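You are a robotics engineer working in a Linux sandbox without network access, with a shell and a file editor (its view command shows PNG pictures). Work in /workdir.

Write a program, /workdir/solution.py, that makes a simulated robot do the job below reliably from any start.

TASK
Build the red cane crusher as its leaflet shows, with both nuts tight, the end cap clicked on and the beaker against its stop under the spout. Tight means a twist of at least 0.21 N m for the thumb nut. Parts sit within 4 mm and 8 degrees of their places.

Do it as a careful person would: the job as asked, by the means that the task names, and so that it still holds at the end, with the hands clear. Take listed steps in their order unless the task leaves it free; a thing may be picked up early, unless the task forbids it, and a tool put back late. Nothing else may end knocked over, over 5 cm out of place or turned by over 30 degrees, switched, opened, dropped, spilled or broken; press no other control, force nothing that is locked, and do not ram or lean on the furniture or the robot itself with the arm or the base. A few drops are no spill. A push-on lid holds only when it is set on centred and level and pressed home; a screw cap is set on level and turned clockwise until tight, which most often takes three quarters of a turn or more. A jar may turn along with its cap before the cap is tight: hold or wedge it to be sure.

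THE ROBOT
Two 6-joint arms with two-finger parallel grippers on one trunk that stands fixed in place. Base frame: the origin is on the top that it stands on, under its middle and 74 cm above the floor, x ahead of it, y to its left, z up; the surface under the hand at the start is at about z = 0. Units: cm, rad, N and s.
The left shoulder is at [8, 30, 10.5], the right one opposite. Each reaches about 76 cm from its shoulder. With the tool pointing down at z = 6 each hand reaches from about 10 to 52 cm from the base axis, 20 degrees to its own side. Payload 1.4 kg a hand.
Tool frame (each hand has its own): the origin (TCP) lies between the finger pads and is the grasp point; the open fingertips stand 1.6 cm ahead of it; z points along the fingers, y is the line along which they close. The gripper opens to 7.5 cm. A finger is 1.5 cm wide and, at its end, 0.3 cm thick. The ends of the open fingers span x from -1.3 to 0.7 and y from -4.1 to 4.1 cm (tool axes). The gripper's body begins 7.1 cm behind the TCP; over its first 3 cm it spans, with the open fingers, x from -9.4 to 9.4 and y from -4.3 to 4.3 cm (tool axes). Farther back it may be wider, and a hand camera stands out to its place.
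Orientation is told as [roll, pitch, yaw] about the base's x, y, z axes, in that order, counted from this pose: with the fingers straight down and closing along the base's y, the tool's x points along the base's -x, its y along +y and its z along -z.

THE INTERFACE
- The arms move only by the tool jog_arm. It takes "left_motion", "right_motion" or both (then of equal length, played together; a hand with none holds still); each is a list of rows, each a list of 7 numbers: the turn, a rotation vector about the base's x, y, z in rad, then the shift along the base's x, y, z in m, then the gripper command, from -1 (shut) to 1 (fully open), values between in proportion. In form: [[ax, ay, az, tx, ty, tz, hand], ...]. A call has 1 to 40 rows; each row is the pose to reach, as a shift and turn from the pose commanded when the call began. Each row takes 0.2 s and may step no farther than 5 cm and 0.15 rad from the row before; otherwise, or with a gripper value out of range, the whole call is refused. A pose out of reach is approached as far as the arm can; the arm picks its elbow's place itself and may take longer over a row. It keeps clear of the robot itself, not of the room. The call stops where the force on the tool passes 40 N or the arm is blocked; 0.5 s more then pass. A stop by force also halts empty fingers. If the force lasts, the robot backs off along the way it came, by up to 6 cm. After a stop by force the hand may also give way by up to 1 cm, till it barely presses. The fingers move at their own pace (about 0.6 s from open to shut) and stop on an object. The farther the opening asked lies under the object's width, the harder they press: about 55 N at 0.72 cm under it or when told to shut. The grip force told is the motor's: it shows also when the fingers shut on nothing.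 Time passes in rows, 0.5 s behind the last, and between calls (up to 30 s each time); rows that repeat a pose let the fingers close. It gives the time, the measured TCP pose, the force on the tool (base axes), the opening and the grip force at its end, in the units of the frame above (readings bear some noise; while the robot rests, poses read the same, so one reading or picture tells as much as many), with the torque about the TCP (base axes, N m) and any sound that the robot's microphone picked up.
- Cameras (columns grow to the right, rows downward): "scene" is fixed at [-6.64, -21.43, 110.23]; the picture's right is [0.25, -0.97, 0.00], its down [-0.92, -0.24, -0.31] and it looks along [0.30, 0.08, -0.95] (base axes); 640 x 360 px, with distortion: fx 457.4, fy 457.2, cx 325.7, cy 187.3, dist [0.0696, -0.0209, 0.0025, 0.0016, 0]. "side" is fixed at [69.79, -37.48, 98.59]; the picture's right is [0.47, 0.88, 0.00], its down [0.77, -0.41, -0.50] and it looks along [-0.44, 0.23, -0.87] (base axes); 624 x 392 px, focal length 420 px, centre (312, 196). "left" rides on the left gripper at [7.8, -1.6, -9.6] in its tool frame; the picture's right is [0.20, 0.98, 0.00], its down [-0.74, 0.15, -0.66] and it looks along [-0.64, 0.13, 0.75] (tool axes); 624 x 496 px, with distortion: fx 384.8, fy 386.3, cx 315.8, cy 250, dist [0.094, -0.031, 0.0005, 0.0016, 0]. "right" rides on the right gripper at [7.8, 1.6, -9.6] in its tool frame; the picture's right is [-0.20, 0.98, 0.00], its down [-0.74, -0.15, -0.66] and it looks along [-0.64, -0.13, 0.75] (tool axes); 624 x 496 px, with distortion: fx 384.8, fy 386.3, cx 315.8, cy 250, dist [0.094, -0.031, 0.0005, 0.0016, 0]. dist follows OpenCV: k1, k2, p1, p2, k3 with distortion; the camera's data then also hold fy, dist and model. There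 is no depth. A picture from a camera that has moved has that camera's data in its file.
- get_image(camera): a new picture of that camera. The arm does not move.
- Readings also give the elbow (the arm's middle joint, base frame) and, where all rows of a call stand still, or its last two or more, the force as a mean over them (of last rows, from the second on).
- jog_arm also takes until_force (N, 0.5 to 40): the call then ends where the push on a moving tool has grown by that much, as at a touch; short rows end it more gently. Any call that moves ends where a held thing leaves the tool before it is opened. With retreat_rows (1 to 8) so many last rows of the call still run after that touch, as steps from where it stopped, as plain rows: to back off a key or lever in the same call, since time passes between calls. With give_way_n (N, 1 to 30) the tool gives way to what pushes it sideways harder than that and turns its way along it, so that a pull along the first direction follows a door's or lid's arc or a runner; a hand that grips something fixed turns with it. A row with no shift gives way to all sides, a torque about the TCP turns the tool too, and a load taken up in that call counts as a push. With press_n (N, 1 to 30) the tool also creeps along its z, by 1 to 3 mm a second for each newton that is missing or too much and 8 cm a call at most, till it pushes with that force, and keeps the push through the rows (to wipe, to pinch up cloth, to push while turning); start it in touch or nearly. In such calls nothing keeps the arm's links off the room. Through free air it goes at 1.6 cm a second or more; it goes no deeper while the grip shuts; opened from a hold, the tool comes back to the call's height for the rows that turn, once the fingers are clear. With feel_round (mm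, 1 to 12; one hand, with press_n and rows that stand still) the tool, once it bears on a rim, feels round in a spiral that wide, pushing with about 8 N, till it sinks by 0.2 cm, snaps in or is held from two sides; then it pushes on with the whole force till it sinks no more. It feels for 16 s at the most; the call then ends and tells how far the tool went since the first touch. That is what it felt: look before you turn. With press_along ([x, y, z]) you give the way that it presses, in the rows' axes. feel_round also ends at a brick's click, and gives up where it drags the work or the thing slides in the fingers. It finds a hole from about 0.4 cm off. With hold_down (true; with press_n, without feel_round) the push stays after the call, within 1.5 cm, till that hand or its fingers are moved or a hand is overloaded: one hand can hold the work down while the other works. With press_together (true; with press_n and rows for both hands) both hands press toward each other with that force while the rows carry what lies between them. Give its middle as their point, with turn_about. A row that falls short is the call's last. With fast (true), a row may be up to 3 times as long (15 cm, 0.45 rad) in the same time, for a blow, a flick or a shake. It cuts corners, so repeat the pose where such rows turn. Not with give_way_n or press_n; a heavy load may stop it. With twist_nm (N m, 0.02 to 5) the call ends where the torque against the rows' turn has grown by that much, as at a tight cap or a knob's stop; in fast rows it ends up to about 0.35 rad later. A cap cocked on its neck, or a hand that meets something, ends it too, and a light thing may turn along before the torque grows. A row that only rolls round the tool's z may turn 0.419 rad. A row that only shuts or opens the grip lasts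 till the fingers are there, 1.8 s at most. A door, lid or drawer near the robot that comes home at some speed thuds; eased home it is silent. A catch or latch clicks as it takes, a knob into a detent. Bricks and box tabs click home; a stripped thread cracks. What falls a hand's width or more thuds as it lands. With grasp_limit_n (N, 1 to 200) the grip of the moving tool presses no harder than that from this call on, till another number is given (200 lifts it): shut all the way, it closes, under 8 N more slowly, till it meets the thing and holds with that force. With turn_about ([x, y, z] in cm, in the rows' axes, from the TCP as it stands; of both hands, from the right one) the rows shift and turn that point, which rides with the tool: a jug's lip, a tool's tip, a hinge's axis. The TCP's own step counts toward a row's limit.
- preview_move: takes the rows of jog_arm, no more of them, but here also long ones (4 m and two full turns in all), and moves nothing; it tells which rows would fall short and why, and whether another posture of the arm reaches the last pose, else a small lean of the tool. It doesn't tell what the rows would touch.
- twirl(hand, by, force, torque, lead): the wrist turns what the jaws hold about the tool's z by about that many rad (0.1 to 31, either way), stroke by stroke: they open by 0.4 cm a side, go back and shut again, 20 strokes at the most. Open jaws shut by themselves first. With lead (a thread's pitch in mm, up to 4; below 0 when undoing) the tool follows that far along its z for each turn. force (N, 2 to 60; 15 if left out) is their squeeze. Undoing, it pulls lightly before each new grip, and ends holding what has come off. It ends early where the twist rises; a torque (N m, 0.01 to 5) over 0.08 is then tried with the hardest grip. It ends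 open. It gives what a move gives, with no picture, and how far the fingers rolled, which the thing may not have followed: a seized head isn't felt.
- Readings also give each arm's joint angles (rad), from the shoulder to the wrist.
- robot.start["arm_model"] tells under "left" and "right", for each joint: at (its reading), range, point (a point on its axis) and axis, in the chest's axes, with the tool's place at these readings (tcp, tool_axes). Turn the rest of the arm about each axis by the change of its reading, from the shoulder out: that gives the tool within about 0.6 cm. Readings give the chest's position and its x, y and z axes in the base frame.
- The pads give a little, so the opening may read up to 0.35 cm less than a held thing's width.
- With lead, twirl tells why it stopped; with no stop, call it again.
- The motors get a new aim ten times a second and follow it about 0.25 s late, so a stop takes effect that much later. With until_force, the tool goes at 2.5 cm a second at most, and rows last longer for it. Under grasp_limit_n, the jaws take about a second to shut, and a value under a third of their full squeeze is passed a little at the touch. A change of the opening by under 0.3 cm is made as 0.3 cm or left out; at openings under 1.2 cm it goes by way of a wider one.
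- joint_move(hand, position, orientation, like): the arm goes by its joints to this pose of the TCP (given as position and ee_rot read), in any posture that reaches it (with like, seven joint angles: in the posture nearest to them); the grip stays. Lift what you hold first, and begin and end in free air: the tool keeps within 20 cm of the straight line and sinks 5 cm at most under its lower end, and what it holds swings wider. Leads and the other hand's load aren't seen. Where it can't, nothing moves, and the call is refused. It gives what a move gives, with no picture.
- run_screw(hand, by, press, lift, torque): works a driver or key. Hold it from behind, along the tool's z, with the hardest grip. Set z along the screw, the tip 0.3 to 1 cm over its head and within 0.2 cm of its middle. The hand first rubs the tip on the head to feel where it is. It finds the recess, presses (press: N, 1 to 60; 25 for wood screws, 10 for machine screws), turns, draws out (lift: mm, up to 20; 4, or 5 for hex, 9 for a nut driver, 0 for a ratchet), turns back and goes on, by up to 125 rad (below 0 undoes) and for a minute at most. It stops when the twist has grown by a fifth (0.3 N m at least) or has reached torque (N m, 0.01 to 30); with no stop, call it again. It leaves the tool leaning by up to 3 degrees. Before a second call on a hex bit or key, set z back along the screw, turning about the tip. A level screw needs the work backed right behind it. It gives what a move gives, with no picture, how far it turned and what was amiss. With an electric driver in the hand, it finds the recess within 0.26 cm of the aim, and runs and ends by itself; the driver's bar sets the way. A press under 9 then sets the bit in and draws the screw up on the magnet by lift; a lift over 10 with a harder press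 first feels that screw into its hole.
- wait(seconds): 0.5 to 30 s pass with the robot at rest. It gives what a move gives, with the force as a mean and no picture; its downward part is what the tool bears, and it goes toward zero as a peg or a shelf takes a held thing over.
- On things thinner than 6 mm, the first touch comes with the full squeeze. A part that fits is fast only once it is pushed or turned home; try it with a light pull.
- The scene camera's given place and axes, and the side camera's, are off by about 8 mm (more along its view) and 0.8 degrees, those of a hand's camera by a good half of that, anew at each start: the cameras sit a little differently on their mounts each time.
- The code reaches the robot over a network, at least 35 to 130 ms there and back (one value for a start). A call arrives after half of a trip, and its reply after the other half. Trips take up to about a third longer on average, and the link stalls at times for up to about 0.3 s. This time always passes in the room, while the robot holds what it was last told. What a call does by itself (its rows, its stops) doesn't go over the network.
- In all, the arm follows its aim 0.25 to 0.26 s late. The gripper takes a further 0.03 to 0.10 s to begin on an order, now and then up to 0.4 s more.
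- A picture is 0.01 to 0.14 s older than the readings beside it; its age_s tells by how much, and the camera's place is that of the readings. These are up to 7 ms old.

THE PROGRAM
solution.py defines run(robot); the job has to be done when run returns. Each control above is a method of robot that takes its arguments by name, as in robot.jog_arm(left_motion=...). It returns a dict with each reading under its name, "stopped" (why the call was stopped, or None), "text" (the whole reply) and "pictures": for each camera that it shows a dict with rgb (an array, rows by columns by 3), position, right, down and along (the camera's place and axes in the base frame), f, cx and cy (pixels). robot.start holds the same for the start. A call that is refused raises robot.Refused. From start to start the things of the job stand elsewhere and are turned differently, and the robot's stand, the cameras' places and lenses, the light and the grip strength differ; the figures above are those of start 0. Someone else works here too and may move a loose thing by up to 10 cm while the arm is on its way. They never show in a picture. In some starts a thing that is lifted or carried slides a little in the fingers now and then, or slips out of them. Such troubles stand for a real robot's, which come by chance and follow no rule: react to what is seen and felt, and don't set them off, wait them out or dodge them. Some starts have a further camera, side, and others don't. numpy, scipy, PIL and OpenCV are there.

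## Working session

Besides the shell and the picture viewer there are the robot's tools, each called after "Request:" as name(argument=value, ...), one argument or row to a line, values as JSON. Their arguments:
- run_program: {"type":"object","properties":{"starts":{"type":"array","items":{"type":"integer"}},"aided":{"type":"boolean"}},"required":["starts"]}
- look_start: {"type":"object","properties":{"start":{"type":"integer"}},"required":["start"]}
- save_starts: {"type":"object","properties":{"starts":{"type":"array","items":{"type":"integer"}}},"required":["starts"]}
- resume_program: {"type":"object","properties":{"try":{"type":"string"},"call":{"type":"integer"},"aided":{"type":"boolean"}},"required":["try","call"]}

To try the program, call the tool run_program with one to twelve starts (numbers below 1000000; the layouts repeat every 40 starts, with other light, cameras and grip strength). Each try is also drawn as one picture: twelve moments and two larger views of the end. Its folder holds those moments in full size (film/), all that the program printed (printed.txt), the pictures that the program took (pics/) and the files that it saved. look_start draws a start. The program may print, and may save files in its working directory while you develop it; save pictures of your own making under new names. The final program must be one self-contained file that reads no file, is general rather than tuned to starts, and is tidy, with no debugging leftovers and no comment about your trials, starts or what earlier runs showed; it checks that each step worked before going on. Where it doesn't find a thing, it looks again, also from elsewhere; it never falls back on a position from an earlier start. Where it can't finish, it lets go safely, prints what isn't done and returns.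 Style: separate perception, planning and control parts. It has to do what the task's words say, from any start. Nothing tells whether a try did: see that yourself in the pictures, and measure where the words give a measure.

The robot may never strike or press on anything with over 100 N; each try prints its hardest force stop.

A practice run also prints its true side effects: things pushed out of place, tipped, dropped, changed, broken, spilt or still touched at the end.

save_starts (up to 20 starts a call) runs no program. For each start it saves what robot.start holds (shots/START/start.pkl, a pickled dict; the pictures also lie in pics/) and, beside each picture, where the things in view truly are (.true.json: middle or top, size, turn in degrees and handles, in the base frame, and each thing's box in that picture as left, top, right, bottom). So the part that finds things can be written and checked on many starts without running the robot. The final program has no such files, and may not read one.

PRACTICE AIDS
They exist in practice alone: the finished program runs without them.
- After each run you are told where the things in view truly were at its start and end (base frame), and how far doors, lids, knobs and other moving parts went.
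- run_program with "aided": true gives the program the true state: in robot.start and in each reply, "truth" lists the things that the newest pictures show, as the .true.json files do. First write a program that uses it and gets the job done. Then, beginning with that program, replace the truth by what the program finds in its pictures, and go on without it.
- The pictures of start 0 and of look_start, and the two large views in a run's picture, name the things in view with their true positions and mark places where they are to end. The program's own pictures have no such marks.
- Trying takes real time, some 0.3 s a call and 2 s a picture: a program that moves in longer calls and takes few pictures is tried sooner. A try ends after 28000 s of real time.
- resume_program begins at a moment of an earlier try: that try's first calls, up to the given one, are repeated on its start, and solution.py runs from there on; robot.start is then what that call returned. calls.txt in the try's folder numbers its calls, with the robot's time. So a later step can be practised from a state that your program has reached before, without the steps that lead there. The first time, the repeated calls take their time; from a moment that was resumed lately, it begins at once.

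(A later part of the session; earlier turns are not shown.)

```bash
cd /workdir; cat src/b_arm.py; cat dev/devrun.py; cat tmp/e5.py; cat mk.sh
```

```text
# ======================================================================================================================
# The robot's build
# ======================================================================================================================

SIDE = {"left": 1, "right": -1}
OTHER = {"left": "right", "right": "left"}
JOINT_LOW = np.array([-2.2, -1.3, 0.5, -1.52, 0.3, -2.04])
JOINT_HIGH = np.array([2.0, 2.0, 3.0, 1.52, 2.84, 2.04])
LINK_STEPS = np.array([[2, 0, 0], [0, 0, 26.41], [-6, 0, 24.5], [0, 0, 7.4], [0, 0, 0], [4.4, 0, 16.63]])
LINK_MASSES = ((1, (0, 0, 13), 1.5), (2, (-3, 0, 12), 1.0), (3, (0, 0, 3.7), 0.45), (5, (0, 0, 6), 1.15))
TOOL_DOWN = np.diag([-1.0, 1.0, -1.0])
FULL_OPENING = 7.5
FINGER_TIP = 1.62
FINGER_EDGE = 0.8
# The finger, level by level along the tool's z: z, x of its slanted side, thickness.
FINGER = np.array([[-7.0, -9.3, 2.4], [-5.4, -9.3, 2.3], [-4.8, -7.5, 2.1], [-4.0, -5.8, 1.85], [-3.0, -4.5, 1.5],
                   [-1.0, -2.6, 0.75], [0.0, -1.7, 0.55], [FINGER_TIP, -0.35, 0.22]])
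FOOT_PLATES = [block((2.3, 9.7), (20 * side, 40 * side), (-1, 0.4)) for side in (1, -1)]
TRUNK = FOOT_PLATES + [tube(4.2, -1, 8, at=(6, 30)), tube(4.2, -1, 8, at=(6, -30)), tube(5.3, -1, 8.5),
                       rod((1, 0, 7), (-15, 0, 53), 2.2), tube(10, 52, 74, at=(-12, 0)),
                       block((-8, 4.5), (-23, 23), (-1, 12))]
GUARDED = TRUNK + [tube(6.6, 7.2, 12, at=(6, 30 * side)) for side in (1, -1)]
BODY, OTHER_ARM = "robot's body", "other arm"


class Arm:
    """An arm's kinematics. Its values tell how it differs from its drawing: the offsets of its joints' readings, the
    joints' sag per N m, and the steps of the camera's mount and of the arm's foot. For the step at hand it keeps the
    postures in which it failed, and by how much it is to shy from the robot's own parts."""
    EXPECTED = np.r_[np.zeros(6), np.array([0, 0.08, 0.1, 0.3, 1.0, 0.5]) * DEG, np.zeros(12)]
    SPREAD = np.r_[np.array([0.3, 1.2, 1.2, 3, 2, 2, 0.01, 0.06, 0.06, 0.2, 0.4, 0.3, 0.6, 0.6, 0.6]) * DEG,
                   [0.4] * 3, np.array([0.4, 1.0, 0.3]) * DEG, 1.5, 0.5, 0.5]

    def __init__(self, hand):
        self.hand, self.side, self.values = hand, SIDE[hand], self.EXPECTED.copy()
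        self.axes = np.array([-self.side * Z, Y, Y, Y, -self.side * X, -self.side * Z])
        self.start_afresh()

    def start_afresh(self):
        self.failed_in, self.shy = [], {BODY: 0.0, OTHER_ARM: 0.0}

    def foot(self):
        return nudged(pose((6.0, 30.0 * self.side, 10.5)), self.values[18:])

    def mount(self):
        """The camera's pose in the tool frame."""
        along = unit([-0.643, 0.1332 * self.side, 0.7543])
        right = unit(np.cross(along, Z))
        return nudged(pose((7.83, -1.62 * self.side, -9.65), np.c_[right, np.cross(along, right), along]),
                      self.values[12:18])

    def frames(self, q):
        """The frames of the six links, each at its joint, and of the tool: shape (..., 7, 4, 4)."""
        turns = rot((np.asarray(q) - [0, 0, 0, 0, np.pi / 2, 0])[..., None] * self.axes)
        foot = self.foot()
        frames, axes, origin = [], foot[:3, :3], foot[:3, 3]
        for j in range(6):
            axes = axes @ turns[..., j, :, :]
            frames.append(pose(origin, axes))
            origin = origin + axes @ LINK_STEPS[j]
        return np.stack(frames + [pose(origin, axes)], -3)

    def tool(self, q):
        return self.frames(q)[..., 6, :, :]

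    def jacobian(self, q, point):
        """Turn (rows 0 to 2) and shift (rows 3 to 5) of a point that rides on the tool, for each joint."""
        frames = self.frames(q)[..., :6, :, :]
        axes = (frames[..., :3, :3] @ self.axes[..., None])[..., 0]
        return np.swapaxes(np.concatenate([axes, np.cross(axes, point[..., None, :] - frames[..., :3, 3])], -1), -1, -2)

    def torques(self, q, load=0.0):
        """The torque (N m) about each joint of the arm's weight and of a load (kg) in its fingers."""
        frames = self.frames(q)
        axes = (frames[..., :6, :3, :3] @ self.axes[..., None])[..., 0]
        torques = np.zeros(np.shape(q))
        for link, middle, mass in LINK_MASSES + ((6, (0, 0, 0), load),):
            arms = carry(frames[..., link, :, :], middle)[..., None, :] - frames[..., :6, :3, 3]
            torques += dot(np.cross(arms, -0.0981 * mass * Z), axes) * (np.arange(6) <= link)
        return torques

    def joints_for(self, t):
        """The joints that give tool poses, elbow up; NaN where out of reach."""
        t = inverse(self.foot()) @ t
        x, z = t[..., :3, 0], t[..., :3, 2]
        wrist = t[..., :3, 3] - LINK_STEPS[5, 0] * x - LINK_STEPS[5, 2] * z
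        azimuth = np.arctan2(wrist[..., 1], wrist[..., 0])
        out, across = heading(azimuth), heading(azimuth + np.pi / 2)
        link = unit(z - dot(z, across)[..., None] * across)
        fourth = wrist - LINK_STEPS[3, 2] * link
        radius, height = dot(fourth, out) - LINK_STEPS[0, 0], fourth[..., 2]
        upper, fore = norm(LINK_STEPS[1:3])
        cosine = (radius ** 2 + height ** 2 - upper ** 2 - fore ** 2) / (2 * upper * fore)
        bend = np.arccos(np.where(np.abs(cosine) < 1, cosine, np.nan))
        q2 = np.arctan2(radius, height) - np.arctan2(fore * np.sin(bend), upper + fore * np.cos(bend))
        q3 = bend + np.arctan2(-LINK_STEPS[2, 0], LINK_STEPS[2, 2])
        q4 = wrap(np.arctan2(dot(link, out), link[..., 2]) - q2 - q3)
        q5 = np.arccos(np.clip(-self.side * dot(z, across), -1, 1))
        unrolled = np.cross(across, link)
        q6 = -self.side * np.arctan2(dot(np.cross(unrolled, x), z), dot(unrolled, x))
        return np.stack([-self.side * azimuth, q2, q3, q4, q5, q6], -1)

    def true_joints(self, read, load=0.0):
        return read + self.values[:6] + self.values[6:12] * self.torques(read, load)

    def read_joints(self, true, load=0.0):
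        guess = true - self.values[:6]
        return guess + true - self.true_joints(guess, load)

    def room(self, q):
        """How far true postures are from the joints' ends and from the stretched elbow and wrist."""
        read = q - self.values[:6]
        return np.nan_to_num(np.minimum(read - JOINT_LOW, JOINT_HIGH - read).min(-1), nan=-1.0)

    def camera(self, read):
        """The camera's pose for read joints, and its step for a change of each of the values."""
        true, foot = self.true_joints(read), self.foot()
        tool = self.tool(true)
        camera = tool @ self.mount()
        rates, by_foot = self.jacobian(true, camera[:3, 3]), np.eye(6)
        by_foot[3:, :3] = -skew(camera[:3, 3] - foot[:3, 3])
        return camera, np.c_[rates, rates * self.torques(read), np.kron(np.eye(2), tool[:3, :3]), by_foot]

    def balls(self, q, riding):
        """Middles and radii of balls that fill the arm, with the balls that ride on the tool first."""
        frames = self.frames(q)
        groups = [(6, riding)] + [(link, LINK_BALLS[link]) for link in (3, 2, 1)]
        return (np.concatenate([carry(frames[..., link, :, :], balls[:, :3]) for link, balls in groups], -2),
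                np.concatenate([balls[:, 3] for _, balls in groups]))


def _finger_balls():
    balls, z = [], FINGER_TIP - 0.11
    while z > -6.5:
        back, thickness = (np.interp(z, FINGER[:, 0], FINGER[:, k]) for k in (1, 2))
        radius, pitch = thickness / 2, max(0.4, thickness * 0.75)
        first, last = back + 1.2 * radius, FINGER_EDGE - radius
        balls += [(x, radius, z, radius) for x in np.linspace(first, last, int(np.ceil((last - first) / pitch)) + 1)]
        z -= pitch
    return np.array(balls)


def _row_of_balls(a, b, radius, count):
    return np.c_[np.linspace(a, b, count), np.full(count, radius)]


FINGER_BALLS = _finger_balls()
PALM_BALLS = np.c_[lattice(np.linspace(-8.2, -0.4, 5), np.linspace(-3.2, 3.2, 4), [-7.2]), np.full(20, 1.4)]
LINK_BALLS = {1: np.r_[_row_of_balls((0, 0, 0), (0, 0, 22), 3.6, 6), [[0, 0, 26.4, 4.8]]],
              2: np.r_[[[-5.5, 0, 3, 5.8]], _row_of_balls((-6, 0, 8), (-6, 0, 20), 3.4, 4), [[-6, 0, 24.5, 4.6]]],
              3: np.array([[-5.5, 0, 7.0, 3.5], [-8.0, 0, 7.4, 3.5]])}


def hand_balls(hand, opening):
    """Balls (x, y, z, radius) that fill the fingers, the gripper's body and the camera, in the tool frame."""
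    finger = FINGER_BALLS + [0, opening / 2, 0, 0]
    across = -SIDE[hand] * 1.8
    return np.r_[finger, finger * [1, -1, 1, 1], PALM_BALLS, _row_of_balls((-4.4, 0, -10), (-4.4, 0, -17), 3.3, 4),
                 [[-8, 0, -9.3, 1.7]], _row_of_balls((0, 0.2 * across, -12), (7, across, -11), 0.9, 6),
                 [[9.0, across, -10.7, 2.0]]]


import sys,pickle,time,os,importlib.util,traceback,glob
LOG=open('log.txt','w')
def devlog(*a):
    if isinstance(a[0],str) and not a[0]: return
    if isinstance(a[0],str) and a[0]=='TROUBLE' and not isinstance(a[1],Trouble): print('TRACE',traceback.format_exc(),file=LOG)
    print(*[np.round(x,2) if isinstance(x,(np.ndarray,float)) else x for x in a],file=LOG,flush=True)
class Spy:
    """counts calls, keeps the metadata of pictures"""
    def __init__(s,r): s.r=r;s.start=r.start;s.Refused=r.Refused;s.n=0;s.last=r.start;s.meta=[];s.drive=None;s.rec=[];s.truth=r.start.get('truth')
    def __getattr__(s,k):
        f=getattr(s.r,k)
        def call(**a):
            r=f(**a);s.n+=1
            if k=='get_image':
                c=a['camera'];s.truth=r.get('truth');s.meta.append(dict(n=s.n,cam=c,lens={x:y for x,y in r['pictures'][c].items() if x!='rgb'},last={x:y for x,y in s.last.items() if x not in('pictures','truth','text','arm_model')},truth=r.get('truth')))
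                pickle.dump(s.meta,open('meta.pkl','wb'))
            else:
                s.last=r
                odd=[(x,r[x]) for x in r if not x.startswith(('left_','right_','time_s','text','pictures','truth','chest','head')) and r[x] and 'joints allow' not in x and 'stops so far' not in x and 'stopped in' not in x]
                if odd: devlog('  !',s.n,k,odd)
            return r
        return call
def which_start(robot):
    p=np.r_[robot.start['left_position'],robot.start['right_position']]
    T=pickle.load(open('/workdir/tmp/startpos.pkl','rb'));return min(T,key=lambda s:norm(T[s]-p))
def unpack_scene(d):
    K={k.name:k for k in COUNTS};S=Scene(Part(BASE,Frame(d['base'],None)),d['wood'] if isinstance(d['wood'],tuple) else tuple(tuple(d['wood'][h]) for h in HANDS))
    S.boards=[(BOARDS[k],Frame(a,None)) for k,a in d['boards']];S.stands=[(STAND,Frame(a@pose((-2.5*(k>0)*('v2' not in d),0,0)),None)) for k,a in enumerate(d['stands'])];S.clutter=[Solid(*c) for c in d['clutter']]
    S.parts=[Part(K[n],Frame(grounded(S,K[n],a),doubt(3*DEG,.2))) for n,a in d['parts']];return S
def dev_setup(robot,H):
    s=which_start(robot);d=pickle.load(open(f'/workdir/tmp/scene{s}.pkl','rb'))
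    for h in HANDS:
        t=H.drive.tool(h);az=-SIDE[h]*H.drive.joints(h)[0]
        H.drive.play(h,H.drive.line(h,nudged(t,np.r_[-0.45*heading(az+np.pi/2),-2,0,13]),step=2))
    for h in HANDS: H.arms[h].values=d['values'][h].copy()
    H.scene=unpack_scene(d);H.unseen=[];H.floor=0.;devlog('start',s,os.getcwd());return s
NPIC=[0]
def snap(outlines,part):
    """drawn outlines, one panel a picture"""
    ims=[];name=part.kind.name[:3];centre=part.middle() if part.kind in(PLATE,CRANK) else part.frame.world()[:3,3];half=max(4.5,min(12,1.2*part.kind.shape.size))
    for p in dict.fromkeys(o.picture for o in outlines):
        if centre is None: c,k=p.size/2,1.
        else: c,dep=p.project(centre);k=250/(half*p.focal[0]/dep)
        A=np.array([[-k,0,250+k*c[0]],[0,-k,250+k*c[1]]]);im=cv2.warpAffine((255*(p.rgb[:,:,::-1]/255.)**0.8).astype(np.uint8),A,(500,500),flags=cv2.INTER_CUBIC)
        for o in outlines:
            if o.picture is p and len(o.rows):
                for x in o.lay()[1]@A[:,:2].T+A[:,2]: cv2.circle(im,tuple(np.round(x*16).astype(int)),11,(255,255,0),-1,cv2.LINE_AA,4)
        ims.append(im)
    NPIC[0]+=1;devlog('  v%03d'%NPIC[0]);ims and cv2.imwrite('v%03d_%s.jpg'%(NPIC[0],name),np.hstack(ims))
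REC=[]
def record(drive):
    play=drive.play
    def logged(hand,*a,**k):
        r=play(hand,*a,**k);R=drive.readings
        REC.append(dict(hand=hand,aim=drive.aim[hand].copy(),read=drive.read(hand),f=R[hand+'_ft_force'],m=R[hand+'_moment'],load=drive.load[hand],stop=r,t=R['time_s']));pickle.dump(REC,open('rec.pkl','wb'));return r
    drive.play=logged
def save_state(W,robot,tag):
    """checkpoint for resume_program"""
    S=W.scene;d=W.drive
    part=lambda p:(p.kind.name,p.frame.at,p.frame.cov,SEATS.index(p.seat) if p.seat else None)
    st=dict(v2=1,values={h:W.arms[h].values for h in HANDS},base=S.base.frame.at,wood=S.wood,boards=[(1 if len(sh.fine)>1 else -1,f.at) for sh,f in S.boards],stands=[f.at for _,f in S.stands],clutter=[(c.at,c.half,c.round) for c in S.clutter],parts=[],
        full=[part(p) for p in S.parts],held={h:part(p) for h,p in W.held.items()},drive={k:getattr(d,k) for k in('aim','lead','push','asked','load','wish','readings','lenses')},more={k:getattr(W,k) for k in('done',) if hasattr(W,k)})
    st['drive']['readings']={k:v for k,v in d.readings.items() if k not in('pictures','truth','arm_model')}
    pickle.dump(st,open('ck_%03d_%s.pkl'%(robot.n,tag),'wb'));devlog('== checkpoint',robot.n,tag,'t=%.0f cpu=%.0f'%(d.readings['time_s'],time.process_time()))
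def resume(robot,f):
    st=pickle.load(open(glob.glob('/workdir/runs/'+f+'*.pkl')[0],'rb'));K={k.name:k for k in COUNTS}
    robot.start=dict(st['drive']['readings'],pictures=st['drive']['lenses']);robot.last=robot.start;robot.n=int(f.split('ck_')[1][:3]);W=Builder(robot);S=W.scene=unpack_scene(st)
    for h in HANDS: W.arms[h].values=st['values'][h]
    W.unseen=[];W.floor=0.;vars(W.drive).update(st['drive']);vars(W).update(st['more'])
    S.parts=[Part(K[n],Frame(a,c,S.base.frame if k is not None else None),None if k is None else SEATS[k]) for n,a,c,k in st['full']]
    W.held={h:Part(K[n],Frame(a,c,Frame(W.drive.tool(h)@W.arms[h].mount(),None))) for h,(n,a,c,k) in st['held'].items()};return W

def dump_scene(W,f):
    S=W.scene
    pickle.dump(dict(v2=1,values={h:W.arms[h].values for h in HANDS},base=S.base.frame.at,wood=S.wood,boards=[(1 if len(sh.fine)>1 else -1,fr.at) for sh,fr in S.boards],stands=[fr.at for _,fr in S.stands],clutter=[(c.at,c.half,c.round) for c in S.clutter],parts=[(p.kind.name,p.frame.at) for p in S.parts]),open(f,'wb'))
def full(robot,ck=None,last=20):
    robot=Spy(robot);t0=time.time();W=resume(robot,ck) if ck else Builder(robot);end='done'
    try:
        if not ck: W.survey();dump_scene(W,'scene.pkl');devlog('missing',[k.name for k in W.scene.missing()])
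        for seat in SEATS[W.done:last]:
            save_state(W,robot,'s%02d'%W.done);devlog('real %.0f'%(time.time()-t0));W.persist(seat);W.done+=1
    except Trouble as e: end=str(e)
    except Exception as e: devlog(traceback.format_exc());end=repr(e)
    save_state(W,robot,'end')
    try: W.leave()
    except Exception as e: devlog(traceback.format_exc())
    LOG.flush();T=sum('TROUBLE' in l for l in open('log.txt'))
    print(W.done,end,'' if W.aligned else 'NOT ALIGNED','| %d troubles, %d pics, real %.0f cpu %.0f sim %.0f'%(T,len(robot.meta),time.time()-t0,time.process_time(),W.drive.readings['time_s']))
def run(robot): full(robot)
#!/bin/bash
# mk.sh FILE : dev build; the sources, the dev driver and FILE in one file
cd /workdir
(echo "import os;os.environ['OMP_NUM_THREADS']='1';os.environ['OPENBLAS_NUM_THREADS']='1'"; cat src/*.py; echo; cat dev/devrun.py; echo "log=devlog;cv2.setNumThreads(1);np.set_printoptions(precision=2,suppress=True,linewidth=200)"; cat $1) > solution.py
python3 -m py_compile solution.py
```

```bash
cd /workdir; for s in 47 49 50 51 53 54; do echo == $s; grep -n -E "^miss|  ! |TROUBLE" runs/036_start$s/log.txt | cut -c1-200; done; grep -n "def step_between" -A8 src/a_geom.py; grep -n "def nudged" -A8 src/a_geom.py; python3 - <<E
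import pickle
m=pickle.load(open('/workdir/runs/036_start46/meta.pkl','rb'))
print(m[0].keys(), m[0]['last'].keys())
E
sed -n 420,430p runs/036_start46/calls.txt | cut -c1-300
```

```text
== 47
29:missing []
255:TROUBLE the top plate does not sit well
404:  ! 626 jog_arm [('stopped', 'stopped in row 7 (right hand): the torque grew by the amount asked; the commanded pose is now the measured one')]
448:  ! 826 jog_arm [('stopped', 'stopped in row 4 (right hand): the torque grew by the amount asked; the commanded pose is now the measured one')]
480:TROUBLE the gear is not where it was
589:  ! 986 jog_arm [('heard', 'snap')]
== 49
29:missing []
124:miss right [ 0.14 -0.11 -0.53  0.43  0.08  0.45] [0.8, 1.2, 0.8]
141:  ! 231 jog_arm [('left hand out of reach, approached as far as the arm can', "row 1 (row 1: the arm would meet the robot's body; short by 0.8 cm and 0.0 rad)")]
142:TROUBLE the left arm stopped on its way (left hand out of reach, approached as far as the arm can)
151:  ! 244 jog_arm [('left hand out of reach, approached as far as the arm can', "row 2 (row 2: the arm would meet the robot's body; short by 0.4 cm and 0.0 rad)")]
152:TROUBLE the left arm stopped on its way (left hand out of reach, approached as far as the arm can)
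153:  ! 245 jog_arm [('left hand out of reach, approached as far as the arm can', "row 1 (row 1: the arm would meet the robot's body; short by 0.6 cm and 0.017 rad)")]
154:  ! 246 jog_arm [('left hand out of reach, approached as far as the arm can', 'row 6 (row 6: joint 4 at its end (1 is at the shoulder); short by 0.7 cm and 0.017 rad)')]
155:  ! 247 jog_arm [('left hand out of reach, approached as far as the arm can', "row 4 (row 4: the arm would meet the robot's body; short by 0.4 cm and 0.017 rad)")]
157:TROUBLE the short roll has shifted in the fingers
158:miss left [ 0.42  1.88 -0.07 -0.03  0.95 -0.12] [0.4, 1.2, -1.2]
162:miss left [-0.66 -0.23  0.06 -0.14 -0.92 -0.26] [0.4, 0.8, -2.7]
164:miss left [-1.28  0.36  0.56 -0.05  0.67 -0.34] [0.8, 0.2, 0.2]
169:miss left [-0.57 -0.13  0.34  0.39 -0.3   0.28] [1.6, -1.4, 0.0]
175:miss left [-1.05 -0.03  0.24 -0.1  -0.4   0.35] [0.2, 0.6, -4.8]
198:miss left [ 0.14  0.21 -0.07  0.08 -0.19  0.46] [-0.9, 0.5, -1.7]
243:miss left [ 0.18 -0.03  0.2  -0.13 -0.43  0.07] [-0.1, -0.2, 1.0]
251:miss left [-0.19 -0.65  0.08  0.07 -0.25  0.41] [3.7, -3.8, -0.4]
351:miss left [ 0.54  0.19  0.12 -0.   -0.38  0.34] [0.0, 1.3, -1.4]
369:miss left [ 0.38 -0.37  0.02 -0.03 -0.37  0.27] [-0.8, -0.9, -2.1]
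377:miss left [-0.05  0.31 -0.06  0.04 -0.41  0.28] [-0.4, -2.9, -1.0]
382:miss left [ 0.06  0.05 -0.24 -0.06 -0.27  0.36] [-0.8, -2.2, -0.8]
388:miss left [ 0.37 -0.25 -0.41 -0.02 -0.23  0.39] [0.5, 0.8, -2.1]
406:miss left [-0.8   0.07  0.2  -0.07 -0.41  0.32] [0.2, 1.1, 1.8]
408:TROUBLE the thumb nut is not where it was
411:miss left [-0.07 -0.12 -0.13 -0.13 -0.63  0.18] [0.3, -2.9, 0.6]
451:  ! 671 jog_arm [('stopped', 'stopped in row 4 (left hand): the torque grew by the amount asked; the commanded pose is now the measured one')]
495:  ! 866 jog_arm [('stopped', 'stopped in row 20 (left hand): the torque grew by the amount asked; the commanded pose is now the measured one')]
499:  ! 872 jog_arm [('stopped', 'stopped in row 4 (left hand): the torque grew by the amount asked; the commanded pose is now the measured one')]
503:  ! 878 jog_arm [('stopped', 'stopped in row 4 (left hand): the torque grew by the amount asked; the commanded pose is now the measured one')]
634:  ! 1014 jog_arm [('heard', 'snap')]
650:miss right [ 0.52 -0.25  0.73  0.46  0.13 -0.05] [0.3, -0.4, 1.2]
== 50
27:missing []
53:TROUBLE the bush is not where it was
405:  ! 619 jog_arm [('stopped', 'stopped in row 32 (left hand): the torque grew by the amount asked; the commanded pose is now the measured one')]
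449:  ! 785 jog_arm [('stopped', 'stopped in row 27 (left hand): the torque grew by the amount asked; the commanded pose is now the measured one')]
453:  ! 791 jog_arm [('stopped', 'stopped in row 4 (left hand): the torque grew by the amount asked; the commanded pose is now the measured one')]
457:  ! 797 jog_arm [('stopped', 'stopped in row 3 (left hand): the torque grew by the amount asked; the commanded pose is now the measured one')]
578:TROUBLE the crank does not sit well
639:  ! 990 jog_arm [('heard', 'snap')]
== 51
32:missing []
400:  ! 509 jog_arm [('stopped', 'stopped in row 4 (left hand): the torque grew by the amount asked; the commanded pose is now the measured one')]
413:  ! 588 jog_arm [('stopped', 'stopped in row 37 (left hand): the torque grew by the amount asked; the commanded pose is now the measured one')]
457:  ! 736 jog_arm [('stopped', 'stopped in row 27 (right hand): the torque grew by the amount asked; the commanded pose is now the measured one')]
554:TROUBLE the right hand cannot bring the part there as it holds it
603:  ! 887 jog_arm [('heard', 'snap')]
624:miss left [-0.98  0.75 -0.07  0.07 -0.58 -0.54] [-1.3, 2.4, 5.5]
669:TROUBLE the beaker does not go in
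670:miss left [ 0.81 -0.78 -0.35  0.11  0.52  0.68] [0.2, 0.8, -2.0]
671:  ! 942 jog_arm [('stopped', 'stopped in row 22 (left hand): the held thing left the tool; the commanded pose is now the measured one')]
672:TROUBLE the beaker has slipped from the fingers
684:miss left [-1.58  0.3  -0.04  0.07 -0.72 -0.67] [-2.0, 3.1, 4.4]
729:TROUBLE the beaker does not go in
730:miss left [ 1.01 -0.53 -0.46  0.05  0.74  0.77] [1.7, 0.0, -1.9]
734:TROUBLE the left hand cannot bring the part there as it holds it
== 53
31:missing []
296:TROUBLE the bush is not where it was
337:  ! 438 jog_arm [('left hand out of reach, approached as far as the arm can', "row 2 (row 2: the arm would meet the robot's body; short by 0.4 cm and 0.0 rad)")]
338:TROUBLE the left arm stopped on its way (left hand out of reach, approached as far as the arm can)
380:TROUBLE the thumb nut has shifted in the fingers
414:  ! 635 jog_arm [('stopped', 'stopped in row 29 (left hand): the torque grew by the amount asked; the commanded pose is now the measured one')]
458:  ! 811 jog_arm [('stopped', 'stopped in row 23 (left hand): the torque grew by the amount asked; the commanded pose is now the measured one')]
521:  ! 896 jog_arm [('stopped', 'stopped in row 8 (right hand): the held thing left the tool; the commanded pose is now the measured one')]
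522:TROUBLE the right arm stopped on its way (stopped in row 8 (right hand): the held thing left the tool; the commanded pose is now the measured one)
534:miss left [-0.13 -0.34 -0.63  0.14 -0.33  0.38] [-0.4, 0.1, -2.3]
593:miss left [-0.97  2.47 -0.26 -0.59 -0.39 -0.18] [1.6, -0.8, -0.4]
598:  ! 991 jog_arm [('left hand out of reach, approached as far as the arm can', 'row 11 (row 11: joint 4 at its end (1 is at the shoulder); short by 0.3 cm and 0.017 rad)')]
599:miss left [ 0.48 -3.75  0.21  0.72  0.2   0.25] [-0.1, 1.4, -0.9]
625:  ! 1023 jog_arm [('heard', 'snap')]
== 54
46:missing []
359:TROUBLE no place to set the thumb nut down
363:TROUBLE no place to set the thumb nut down
408:  ! 671 jog_arm [('stopped', 'stopped in row 5 (right hand): the torque grew by the amount asked; the commanded pose is now the measured one')]
412:  ! 677 jog_arm [('stopped', 'stopped in row 6 (right hand): the torque grew by the amount asked; the commanded pose is now the measured one')]
416:  ! 683 jog_arm [('stopped', 'stopped in row 6 (right hand): the torque grew by the amount asked; the commanded pose is now the measured one')]
424:miss left [-0.18  0.15  0.13  0.14 -0.05  0.51] [3.0, -6.5, -0.3]
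427:  ! 711 jog_arm [('left hand out of reach, approached as far as the arm can', 'row 1 (row 1: the arm would meet the other arm; short by 0.5 cm and 0.0 rad)')]
428:TROUBLE the left arm stopped on its way (left hand out of reach, approached as far as the arm can)
434:  ! 723 jog_arm [('left hand out of reach, approached as far as the arm can', 'row 2 (row 2: the arm would meet the other arm; short by 0.8 cm and 0.0 rad)')]
435:TROUBLE the left arm stopped on its way (left hand out of reach, approached as far as the arm can)
436:miss left [-0.87  0.17 -0.4   0.17 -0.32  0.28] [3.2, -6.9, 0.8]
445:TROUBLE the fingers did not get the thumb nut
456:miss left [-0.52  0.29 -0.67 -0.15 -0.24  0.37] [0.3, -1.5, -1.4]
465:miss left [ 0.04 -0.33 -0.44  0.2  -0.38  0.31] [-0.5, 1.6, -2.0]
496:  ! 904 jog_arm [('stopped', 'stopped in row 9 (left hand): the torque grew by the amount asked; the commanded pose is now the measured one')]
608:miss left [-0.57  0.32 -0.71  0.09 -0.15 -0.52] [0.3, -1.0, -1.7]
657:  ! 1082 jog_arm [('heard', 'snap')]
123:def step_between(a, b):
124-    return np.concatenate([rotvec(b[..., :3, :3] @ np.swapaxes(a[..., :3, :3], -1, -2)),
125-                           b[..., :3, 3] - a[..., :3, 3]], -1)
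126-
127-
128-def turn_about(point, axes):
129-    return pose(point - axes @ point, axes)
130-
131-
118:def nudged(t, step):
119-    """A pose turned about its own origin by step[:3] and shifted by step[3:]."""
120-    return pose(t[..., :3, 3] + step[..., 3:], rot(step[..., :3]) @ t[..., :3, :3])
121-
122-
123-def step_between(a, b):
124-    return np.concatenate([rotvec(b[..., :3, :3] @ np.swapaxes(a[..., :3, :3], -1, -2)),
125-                           b[..., :3, 3] - a[..., :3, 3]], -1)
126-
dict_keys(['n', 'cam', 'lens', 'last', 'truth']) dict_keys(['stopped', 'time_s', 'left_position', 'left_ee_rot', 'left_ft_force', 'left_moment', 'left_opening', 'left_grip_force', 'left_joint angles', 'left_elbow', 'right_position', 'right_ee_rot', 'right_ft_force', 'right_moment', 'right_opening', 'right_grip_force', 'right_joint angles', 'right_elbow', "right joints allow a turn about the tool's z of", 'chest position', 'chest axes'])
420 829.5 s get_image
421 834.3 s jog_arm
422 834.4 s get_image
423 835.7 s jog_arm
424 835.8 s get_image
425 836.7 s jog_arm
426 838.5 s jog_arm
427 844.7 s jog_arm
428 850.9 s jog_arm
429 850.9 s get_image
430 857.0 s jog_arm
```

```bash
cd /workdir; grep -h -E "^LEG [0-9]+ bush" runs/036_start*/log.txt runs/033_start*/log.txt 2>/dev/null| awk '{print $0}' | grep -E "True|1\.4\)" | cut -c1-110 | head -50; cat dev/pics.py; python3 dev/pics.py 036_start46 420 422 424 429
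```

```text
LEG 0 bush left [20.71 40.82  2.03] 15.0 (0, 0, 1.4) False None 1.24
LEG 1 bush left [17.44 46.59  2.02] 15.0 (0, 0, 1.4) False None 1.22
LEG 2 bush left [17.99 56.28  2.02] -15.0 (0, 0, 1.4) False None 1.48
LEG 9 bush left [16.91 61.3   2.02] 37.5 (0, 0, 1.4) False None 3.31
LEG 10 bush left [20.26 70.35  0.85] -150.0 (0, 0, 0.45) True None 9.17
LEG 10 bush left [18.91 50.07  2.28] 37.5 (0, 0, 1.4) False None 2.95
LEG 10 bush left [18.56 50.13  2.04] 52.5 (0, 0, 1.4) False None 5.28
LEG 10 bush left [17.79 48.09  2.27] 52.5 (0, 0, 1.4) False None 4.34
LEG 11 bush left [35.4  71.55  0.85] -150.0 (0, 0, 0.45) True None 9.85
LEG 11 bush left [34.3  69.65  0.85] -150.0 (0, 0, 0.45) True None 9.97
LEG 11 bush left [19.27 50.31  2.27] 45.0 (0, 0, 1.4) False None 3.59
LEG 11 bush left [16.54 49.99  2.27] 52.5 (0, 0, 1.4) False None 4.36
LEG 11 bush left [16.56 49.94  2.17] 60.0 (0, 0, 1.4) False None 6.18
LEG 11 bush left [14.08 51.15  0.93] 37.5 (0, 0, 1.4) False None 5.19
LEG 0 bush right [40.16 -1.64  2.02] 15.0 (0, 0, 1.4) False None 1.51
LEG 1 bush right [15.85  2.58  2.02] 15.0 (0, 0, 1.4) False None 1.3
LEG 2 bush right [14.52 13.02  0.86] -7.5 (0, 0, 1.4) False None 2.34
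LEG 9 bush right [34.19 19.84  2.02] 37.5 (0, 0, 1.4) False None 3.63
LEG 10 bush right [18.03 24.52  2.02] 30.0 (0, 0, 1.4) False None 5.06
LEG 11 bush right [29.61 24.6   2.02] 37.5 (0, 0, 1.4) False None 4.64
LEG 0 bush left [20.18 13.06  2.03] 22.5 (0, 0, 1.4) False None 1.58
LEG 1 bush right [43.85 10.99  2.03] 30.0 (0, 0, 1.4) False None 2.97
LEG 2 bush left [17.71 19.4   2.03] 22.5 (0, 0, 1.4) False None 1.59
LEG 0 bush left [32.43 41.69  2.01] 15.0 (0, 0, 1.4) False None 1.28
LEG 1 bush left [22.53 59.26  2.02] 15.0 (0, 0, 1.4) False None 1.3
LEG 2 bush left [18.16 60.23  2.03] -7.5 (0, 0, 1.4) False None 1.51
LEG 9 bush left [26.12 65.16  2.02] 37.5 (0, 0, 1.4) False None 3.39
LEG 10 bush left [18.55 67.79  2.03] 30.0 (0, 0, 1.4) False None 2.6
LEG 11 bush left [37.76 36.65  0.84] -142.5 (0, 0, 0.45) True None 11.0
LEG 11 bush left [11.26 64.93  1.11] 45.0 (0, 0, 1.4) False None 6.01
LEG 0 bush left [19.52 40.7   2.03] 7.5 (0, 0, 1.4) False None 1.45
LEG 1 bush left [33.96 45.52  2.03] 7.5 (0, 0, 1.4) False None 1.43
LEG 1 bush left [26.92 38.87  2.03] 22.5 (0, 0, 1.4) False None 1.4
LEG 2 bush left [18.99 51.77  2.03] -22.5 (0, 0, 1.4) False None 1.52
LEG 9 bush left [25.53 53.9   2.03] 37.5 (0, 0, 1.4) False None 3.3
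LEG 10 bush left [33.75 52.54  2.03] 30.0 (0, 0, 1.4) False None 2.31
LEG 11 bush left [46.09 62.1   0.85] -142.5 (0, 0, 0.45) True None 9.22
LEG 11 bush left [25.53 48.89  2.28] 37.5 (0, 0, 1.4) False None 2.59
LEG 0 bush left [20.26 15.32  2.02] 22.5 (0, 0, 1.4) False None 1.51
LEG 1 bush right [18.79 20.46  2.02] 22.5 (0, 0, 1.4) False None 1.82
LEG 2 bush left [25.07 26.75  2.02] 15.0 (0, 0, 1.4) False None 1.46
LEG 9 bush left [43.74 22.57  2.01] 37.5 (0, 0, 1.4) False None 3.43
LEG 10 bush left [29.28 35.87  2.02] 37.5 (0, 0, 1.4) False None 3.39
LEG 11 bush left [15.98 37.06  0.86] -30.0 (0, 0, 1.4) False None 6.26
LEG 0 bush left [33.55 41.61  2.02] 22.5 (0, 0, 1.4) False None 1.42
LEG 1 bush left [21.44 42.57  2.02] 15.0 (0, 0, 1.4) False None 1.28
LEG 2 bush left [44.41 42.03  2.02] 0.0 (0, 0, 1.4) False None 2.32
LEG 9 bush left [19.07 52.48  2.02] 37.5 (0, 0, 1.4) False None 3.33
LEG 10 bush left [38.15 55.12  2.02] 30.0 (0, 0, 1.4) False None 2.54
LEG 10 bush left [29.62 52.24  2.03] 30.0 (0, 0, 1.4) False None 2.51
# pics.py RUN n1 n2 ... [-s scale] [-c cols] [-z x0 y0 x1 y1]: pictures of a run by call number
import sys,glob,pickle,os,cv2,numpy as np
sys.path.insert(0,'/workdir/tmp')
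from mont import mont
a=sys.argv[1:];run=a.pop(0);sc=.5;cols=4;z=None;ns=[]
while a:
    x=a.pop(0)
    if x=='-s': sc=float(a.pop(0))
    elif x=='-c': cols=int(a.pop(0))
    elif x=='-z': z=[int(a.pop(0)) for _ in range(4)]
    else: ns.append(int(x))
meta=pickle.load(open(f'/workdir/runs/{run}/meta.pkl','rb'))
d=f'/workdir/runs/{run}/keep';d=d if os.path.isdir(d) else d[:-4]+'pics'
files=[f for f in sorted(glob.glob(d+'/*.png'),key=lambda f:int(os.path.basename(f).split('_')[0])) if not os.path.basename(f).startswith('000')]
files=files[len(files)-len(meta):]
ims=[]
for n in ns:
    k=min(range(len(meta)),key=lambda i:abs(meta[i]['n']-n));im=np.ascontiguousarray(cv2.imread(files[k])[::-1,::-1])
    if z: im=np.ascontiguousarray(im[z[1]:z[3],z[0]:z[2]])
    im=(255*(im/255.)**.8).astype(np.uint8);cv2.putText(im,str(meta[k]['n']),(5,25),0,.8,(0,255,255),2);ims.append(im)
mont(ims,cols,'/workdir/tmp/a.png',sc)
```

```bash
cd /workdir; python3 dev/pics.py 036_start46 414 420 422 424 534 539 543 545 -s 0.6 -c 4; grep -n "BUSH *=" -A12 src/c_shape.py; grep -n "class Grip" -A22 src/c_shape.py
```

```text
198:BUSH = Kind("bush", Shape([tube(0.87, 0, 1.1, 0.63), tube(1.25, 1.1, 1.55, 0.63, smooth=True),
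199-                           tube(1.25, 1.1, 1.7, 0.78)], [tube(0.87, 0, 1.1), tube(1.25, 1.1, 1.7)]),
200-            ("brass",), (0, 180, 71, 90), 0,
201-            [Grip((0, 0, 1.4), 2.5, past=(0.68, 0.18)), Grip((0, 0, 0.45), 1.74, past=(0.3, 0.5), effort=0.2),
202-             Grip((0, 0, 1.4), 2.5, 1.3, past=(0.1, 0.1), effort=5.0)],
203-            ((0, 0), (71, 71), (103, 71)))
204-SHORT_ROLL = Kind("short roll", _roll_shape(11.3), ("grey", "black", "ribbed", "thick"), (0, 90), 0,
205-                  [Grip((0, 0, 5.0), 4.28, 0.0), Grip((0, 0, 6.4), 4.28, 0.4), Grip((0, 0, 9.3), 1.18, 0.0, effort=0.3),
206-                   Grip((0, 0, 3.2), 4.28, 1.25, effort=6.0), Grip((0, 0, 5.6), 4.28, 1.25, effort=6.0),
207-                   Grip((0, 0, 2.3), 4.28, 1.25, effort=8.0), Grip((0, 0, 8.6), 1.18, effort=4.0),
208-                   Grip((0, 0, 10.6), 1.18, effort=4.0), Grip((0, 0, 0.6), 1.18, 1.25, effort=8.0)],
209-                  ((90, 90),), 0.3)
210-LONG_ROLL = Kind("long roll", _roll_shape(14.4), SHORT_ROLL.signs, (0, 90), 0,
84:class Grip:
85-    """The fingers close across `width` about a point of a part, which then lies about `depth` ahead of the TCP. Where
86-    `past` is given, the fingertips reach just so far past that point along the part's axis, from its top and from its
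87-    bottom. With `slack`, the part may turn in the fingers and so be narrower by that much."""
88-    point: tuple
89-    width: float
90-    depth: float = 1.0
91-    past: tuple = None
92-    effort: float = 0.0
93-    turns: int = 24
94-    slack: float = 0.0
95-
96-
97-@dataclass(eq=False)
98-class Kind:
99-    """A kind of part, with its z along its axis. `signs` tell how it looks, its tints first, `rests` the tilts about
100-    its x in which it lies, and `fold` how often it repeats about its axis (0 if it is round). `puts` holds the tilts in
101-    which it may be let go on the table, each with the tilt that it then takes."""
102-    name: str
103-    shape: Shape
104-    signs: tuple = ()
105-    rests: tuple = (0,)
106-    fold: int = 0
```

View /workdir/tmp/a.png

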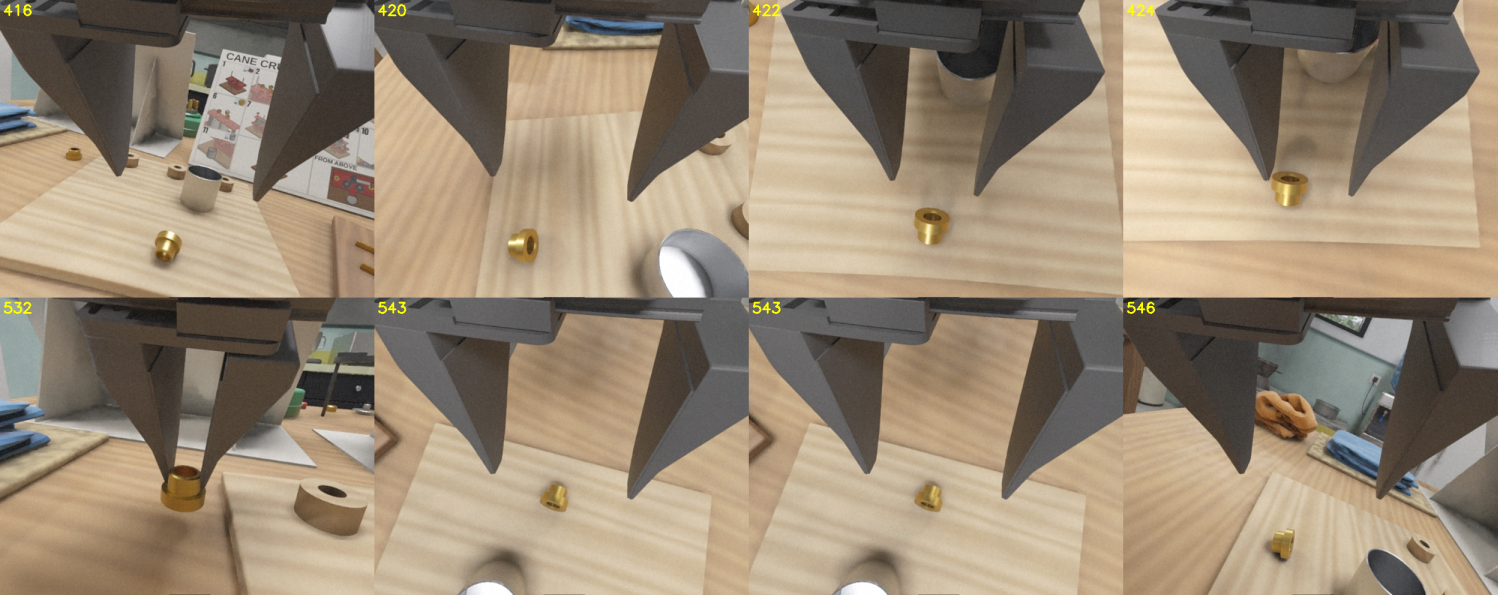

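```bash
cd /workdir; python3 - <<E
import pickle,numpy as np
np.set_printoptions(precision=2,suppress=True,linewidth=200)
m=pickle.load(open('/workdir/runs/036_start46/meta.pkl','rb'))
for x in m:
    if 420<=x['n']<=470 or 540<=x['n']<=615:
        l=x['last'];print(x['n'],x['cam'],l['left_position'],l['left_joint angles'],l['left_ft_force'],l['left_opening'])
E
grep -n "def strain" -A25 src/*.py | cut -c1-170; grep -n "JOINT_\|\.room(" src/*.py | cut -c1-160
```

```text
420 left [22.83, 51.62, 12.25] [-0.99, 0.267, 0.0, 1.56, 1.435, 1.55, 0.435] [-0.1, 2.5, 0.8] 7.49
422 left [23.19, 49.57, 7.5] [-0.578, 0.513, 0.0, 1.609, 1.504, 1.861, -0.559] [-0.6, -1.0, 0.1] 4.51
424 left [20.74, 48.54, 5.87] [-0.606, 0.503, 0.0, 1.73, 1.464, 1.841, -0.607] [7.8, -0.4, 29.8] 4.51
429 left [23.76, 21.87, 27.63] [-0.429, -0.782, 0.0, 2.066, 1.426, 0.787, 1.775] [0.2, 0.3, 0.1] 7.49
431 left [14.43, 9.16, 20.2] [1.384, -0.361, 0.0, 1.834, 1.457, 2.087, 1.698] [-1.0, -1.0, 1.8] 7.49
433 left [21.91, 50.14, 7.41] [-0.66, 0.312, 0.0, 1.775, 1.321, 1.784, -0.661] [-2.1, -2.1, -1.5] 4.51
435 left [20.69, 49.92, 4.55] [-0.682, 0.305, 0.0, 1.901, 1.201, 1.777, -0.7] [2.4, 1.5, 11.9] 4.51
442 left [21.71, 20.07, 22.8] [0.182, -0.468, 0.0, 1.815, 1.447, 1.316, 0.7] [0.6, -0.2, 0.6] 7.49
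445 left [26.66, 19.21, 27.07] [1.054, -0.557, 0.0, 1.916, 1.342, 2.142, -1.759] [-0.6, -0.6, 0.3] 7.49
448 left [24.07, 49.77, 12.24] [-0.764, -0.038, 0.0, 1.855, 1.325, 1.929, 1.686] [0.5, 0.7, 1.6] 7.49
450 left [21.58, 49.4, 11.76] [-0.942, 0.028, 0.0, 1.819, 1.246, 1.564, 0.243] [0.7, 0.0, 1.3] 7.49
452 left [16.59, 53.79, 12.11] [-1.014, -0.155, 0.0, 1.981, 1.199, 1.522, -1.541] [1.3, 1.7, 0.2] 7.49
454 left [16.58, 47.51, 13.29] [-0.941, -0.396, 0.0, 2.105, 1.141, 1.527, -0.607] [0.6, 0.4, 0.7] 7.49
456 left [13.47, 51.64, 12.55] [-1.353, -0.333, 0.0, 2.1, 1.218, 1.159, -1.651] [-0.3, -0.8, -1.2] 7.49
459 left [22.54, 49.24, 12.11] [-0.618, -0.106, 0.0, 1.963, 1.314, 1.682, -1.784] [-1.8, -0.6, -1.7] 7.49
461 left [21.3, 41.0, 13.05] [-0.482, -0.099, 0.0, 1.918, 1.414, 1.862, 0.527] [1.5, 2.3, 0.4] 7.49
463 left [19.63, 45.35, 7.36] [-0.347, -0.276, 0.0, 2.372, 0.986, 1.96, -1.04] [1.6, 1.4, 0.5] 3.01
465 left [19.39, 46.71, 4.09] [-0.412, -0.22, 0.0, 2.473, 0.801, 1.958, -1.11] [0.4, -0.7, 0.1] 3.01
469 left [19.25, 48.2, 5.27] [-0.461, -0.237, 0.0, 2.45, 0.805, 1.986, -1.173] [0.5, -1.0, -1.6] 2.37
543 left [18.08, 48.72, 12.14] [-1.525, -0.602, 0.0, 2.449, 0.993, 1.112, 1.799] [-0.8, 1.9, 1.5] 7.49
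546 left [18.97, 42.78, 13.24] [-0.712, -0.824, 0.0, 2.37, 1.0, 1.836, 0.836] [-0.5, 0.3, 2.1] 7.49
548 left [23.49, 44.42, 12.53] [-0.578, -0.257, 0.0, 2.033, 1.33, 1.969, 1.84] [-1.8, 0.0, -1.2] 7.49
550 left [23.16, 50.1, 7.47] [-0.621, 0.45, 0.0, 1.639, 1.442, 1.812, -0.592] [-2.9, -1.2, -0.7] 4.51
552 left [21.05, 48.79, 5.47] [-0.644, 0.421, 0.0, 1.778, 1.368, 1.78, -0.634] [9.2, -1.9, 26.6] 4.54
562 left [21.91, 23.32, 22.2] [0.075, -0.576, 0.0, 1.885, 1.363, 1.175, -0.234] [0.3, 0.6, 0.2] 7.49
564 left [24.99, 18.44, 26.9] [-0.168, -0.665, 0.0, 2.065, 1.311, 0.806, 1.836] [-0.6, 0.4, 0.2] 7.49
566 left [21.89, 45.19, 12.8] [-0.742, -0.215, 0.0, 1.99, 1.173, 1.557, -0.155] [-0.7, -0.9, 0.1] 7.49
568 left [18.77, 48.88, 11.69] [-0.62, -0.157, 0.0, 2.059, 1.264, 1.801, -1.326] [-0.6, 0.8, 0.7] 7.49
571 left [23.73, 48.52, 11.92] [-0.855, -0.093, 0.0, 1.916, 1.292, 1.759, 1.62] [-1.9, -0.1, -1.4] 7.49
573 left [15.91, 55.26, 12.27] [-1.407, -0.091, 0.0, 1.939, 1.255, 1.489, 1.751] [-0.7, -1.6, -0.3] 7.49
575 left [10.99, 53.08, 13.38] [-1.414, -0.155, 0.0, 1.915, 1.306, 1.248, -1.241] [0.5, 2.3, 1.1] 7.49
577 left [19.42, 50.97, 7.82] [-0.864, 0.36, 0.0, 1.693, 1.398, 1.677, -0.382] [-1.5, -0.7, -1.1] 4.48
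579 left [17.66, 49.88, 5.45] [-0.881, 0.354, 0.0, 1.819, 1.319, 1.686, -0.403] [2.0, 3.6, 20.9] 4.45
584 left [16.07, 17.94, 23.08] [0.723, -0.663, 0.0, 1.868, 1.421, 1.602, 0.723] [0.2, -0.6, 0.7] 7.49
586 left [23.8, 18.55, 27.5] [1.285, -0.75, 0.0, 2.058, 1.307, 2.262, -1.871] [0.2, 0.1, 1.0] 7.49
588 left [19.53, 49.83, 7.71] [-0.754, 0.188, 0.0, 1.881, 1.227, 1.847, -0.159] [-1.9, -1.4, -0.5] 3.04
590 left [17.18, 50.43, 5.45] [-0.798, 0.182, 0.0, 2.002, 1.117, 1.897, -0.218] [1.3, 1.9, 22.8] 2.94
596 left [40.14, 31.54, 16.05] [-0.457, 0.023, 0.0, 1.923, 1.035, 0.904, 1.77] [2.0, 2.9, 0.7] 7.46
598 left [23.51, 14.89, 27.49] [0.208, -0.431, 0.0, 1.738, 1.456, 1.121, 1.47] [0.5, 0.4, 1.4] 7.46
600 left [19.81, 47.73, 12.2] [-0.85, -0.155, 0.0, 1.963, 1.218, 1.808, 0.646] [1.6, 0.5, 1.1] 7.46
602 left [20.1, 51.58, 12.54] [-1.082, -0.115, 0.0, 1.92, 1.314, 1.688, 1.778] [0.0, -0.2, -1.0] 7.46
604 left [17.45, 48.33, 11.85] [-0.909, -0.251, 0.0, 2.054, 1.222, 1.471, -1.1] [1.6, 1.6, 1.4] 7.46
606 left [11.11, 47.32, 12.07] [-1.201, -0.438, 0.0, 2.169, 1.183, 1.499, -0.658] [0.9, 1.1, 1.1] 7.46
608 left [13.52, 56.5, 12.34] [-1.274, 0.01, 0.0, 1.799, 1.333, 1.346, -1.592] [-0.5, -2.0, -0.5] 7.46
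610 left [14.76, 53.69, 13.57] [-1.609, -0.03, 0.0, 1.916, 1.452, 1.222, 1.85] [0.0, -3.4, -1.8] 7.46
612 left [10.73, 51.28, 6.02] [-1.759, -0.164, 0.0, 2.311, 1.1, 0.791, -1.766] [0.0, 1.8, 0.2] 4.48
614 left [13.36, 51.52, 3.45] [-1.649, -0.164, 0.0, 2.429, 0.864, 0.759, -1.621] [-1.1, 0.2, 1.7] 4.48
src/b_arm.py:7:JOINT_LOW = np.array([-2.2, -1.3, 0.5, -1.52, 0.3, -2.04])
src/b_arm.py:8:JOINT_HIGH = np.array([2.0, 2.0, 3.0, 1.52, 2.84, 2.04])
src/b_arm.py:113:        return np.nan_to_num(np.minimum(read - JOINT_LOW, JOINT_HIGH - read).min(-1), nan=-1.0)
src/h_path.py:41:        valid = self.arm.room(q) > 0
src/h_path.py:88:            ends = ends[self.arm.room(ends) > 0.02]
src/h_path.py:187:    q = q[arm.room(q) > 0.07][:6 * count]
src/h_plan.py:62:    room = space.arm.room(q).min(0)
src/h_plan.py:318:        return np.min([space.arm.room(space.arm.joints_for(poses @ holds[hand])) for hand, space in spaces.items()], 0)
src/i_drive.py:67:            aim[:] = np.clip(aim + self.lead[hand], JOINT_LOW - 0.012, JOINT_HIGH + 0.012)
src/i_drive.py:131:        if arm.room(q).min() < -0.01:
src/k_work.py:146:        merits = worker.space(hand).clearance(waiting, 0.8) + 0.02 * np.arange(4) * (self.arm.room(waiting) > 0.04)
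src/k_work.py:213:        merits = space.clearance(postures, 0.2) + 0.05 * distances * (self.arm.room(postures) > 0.02)
```

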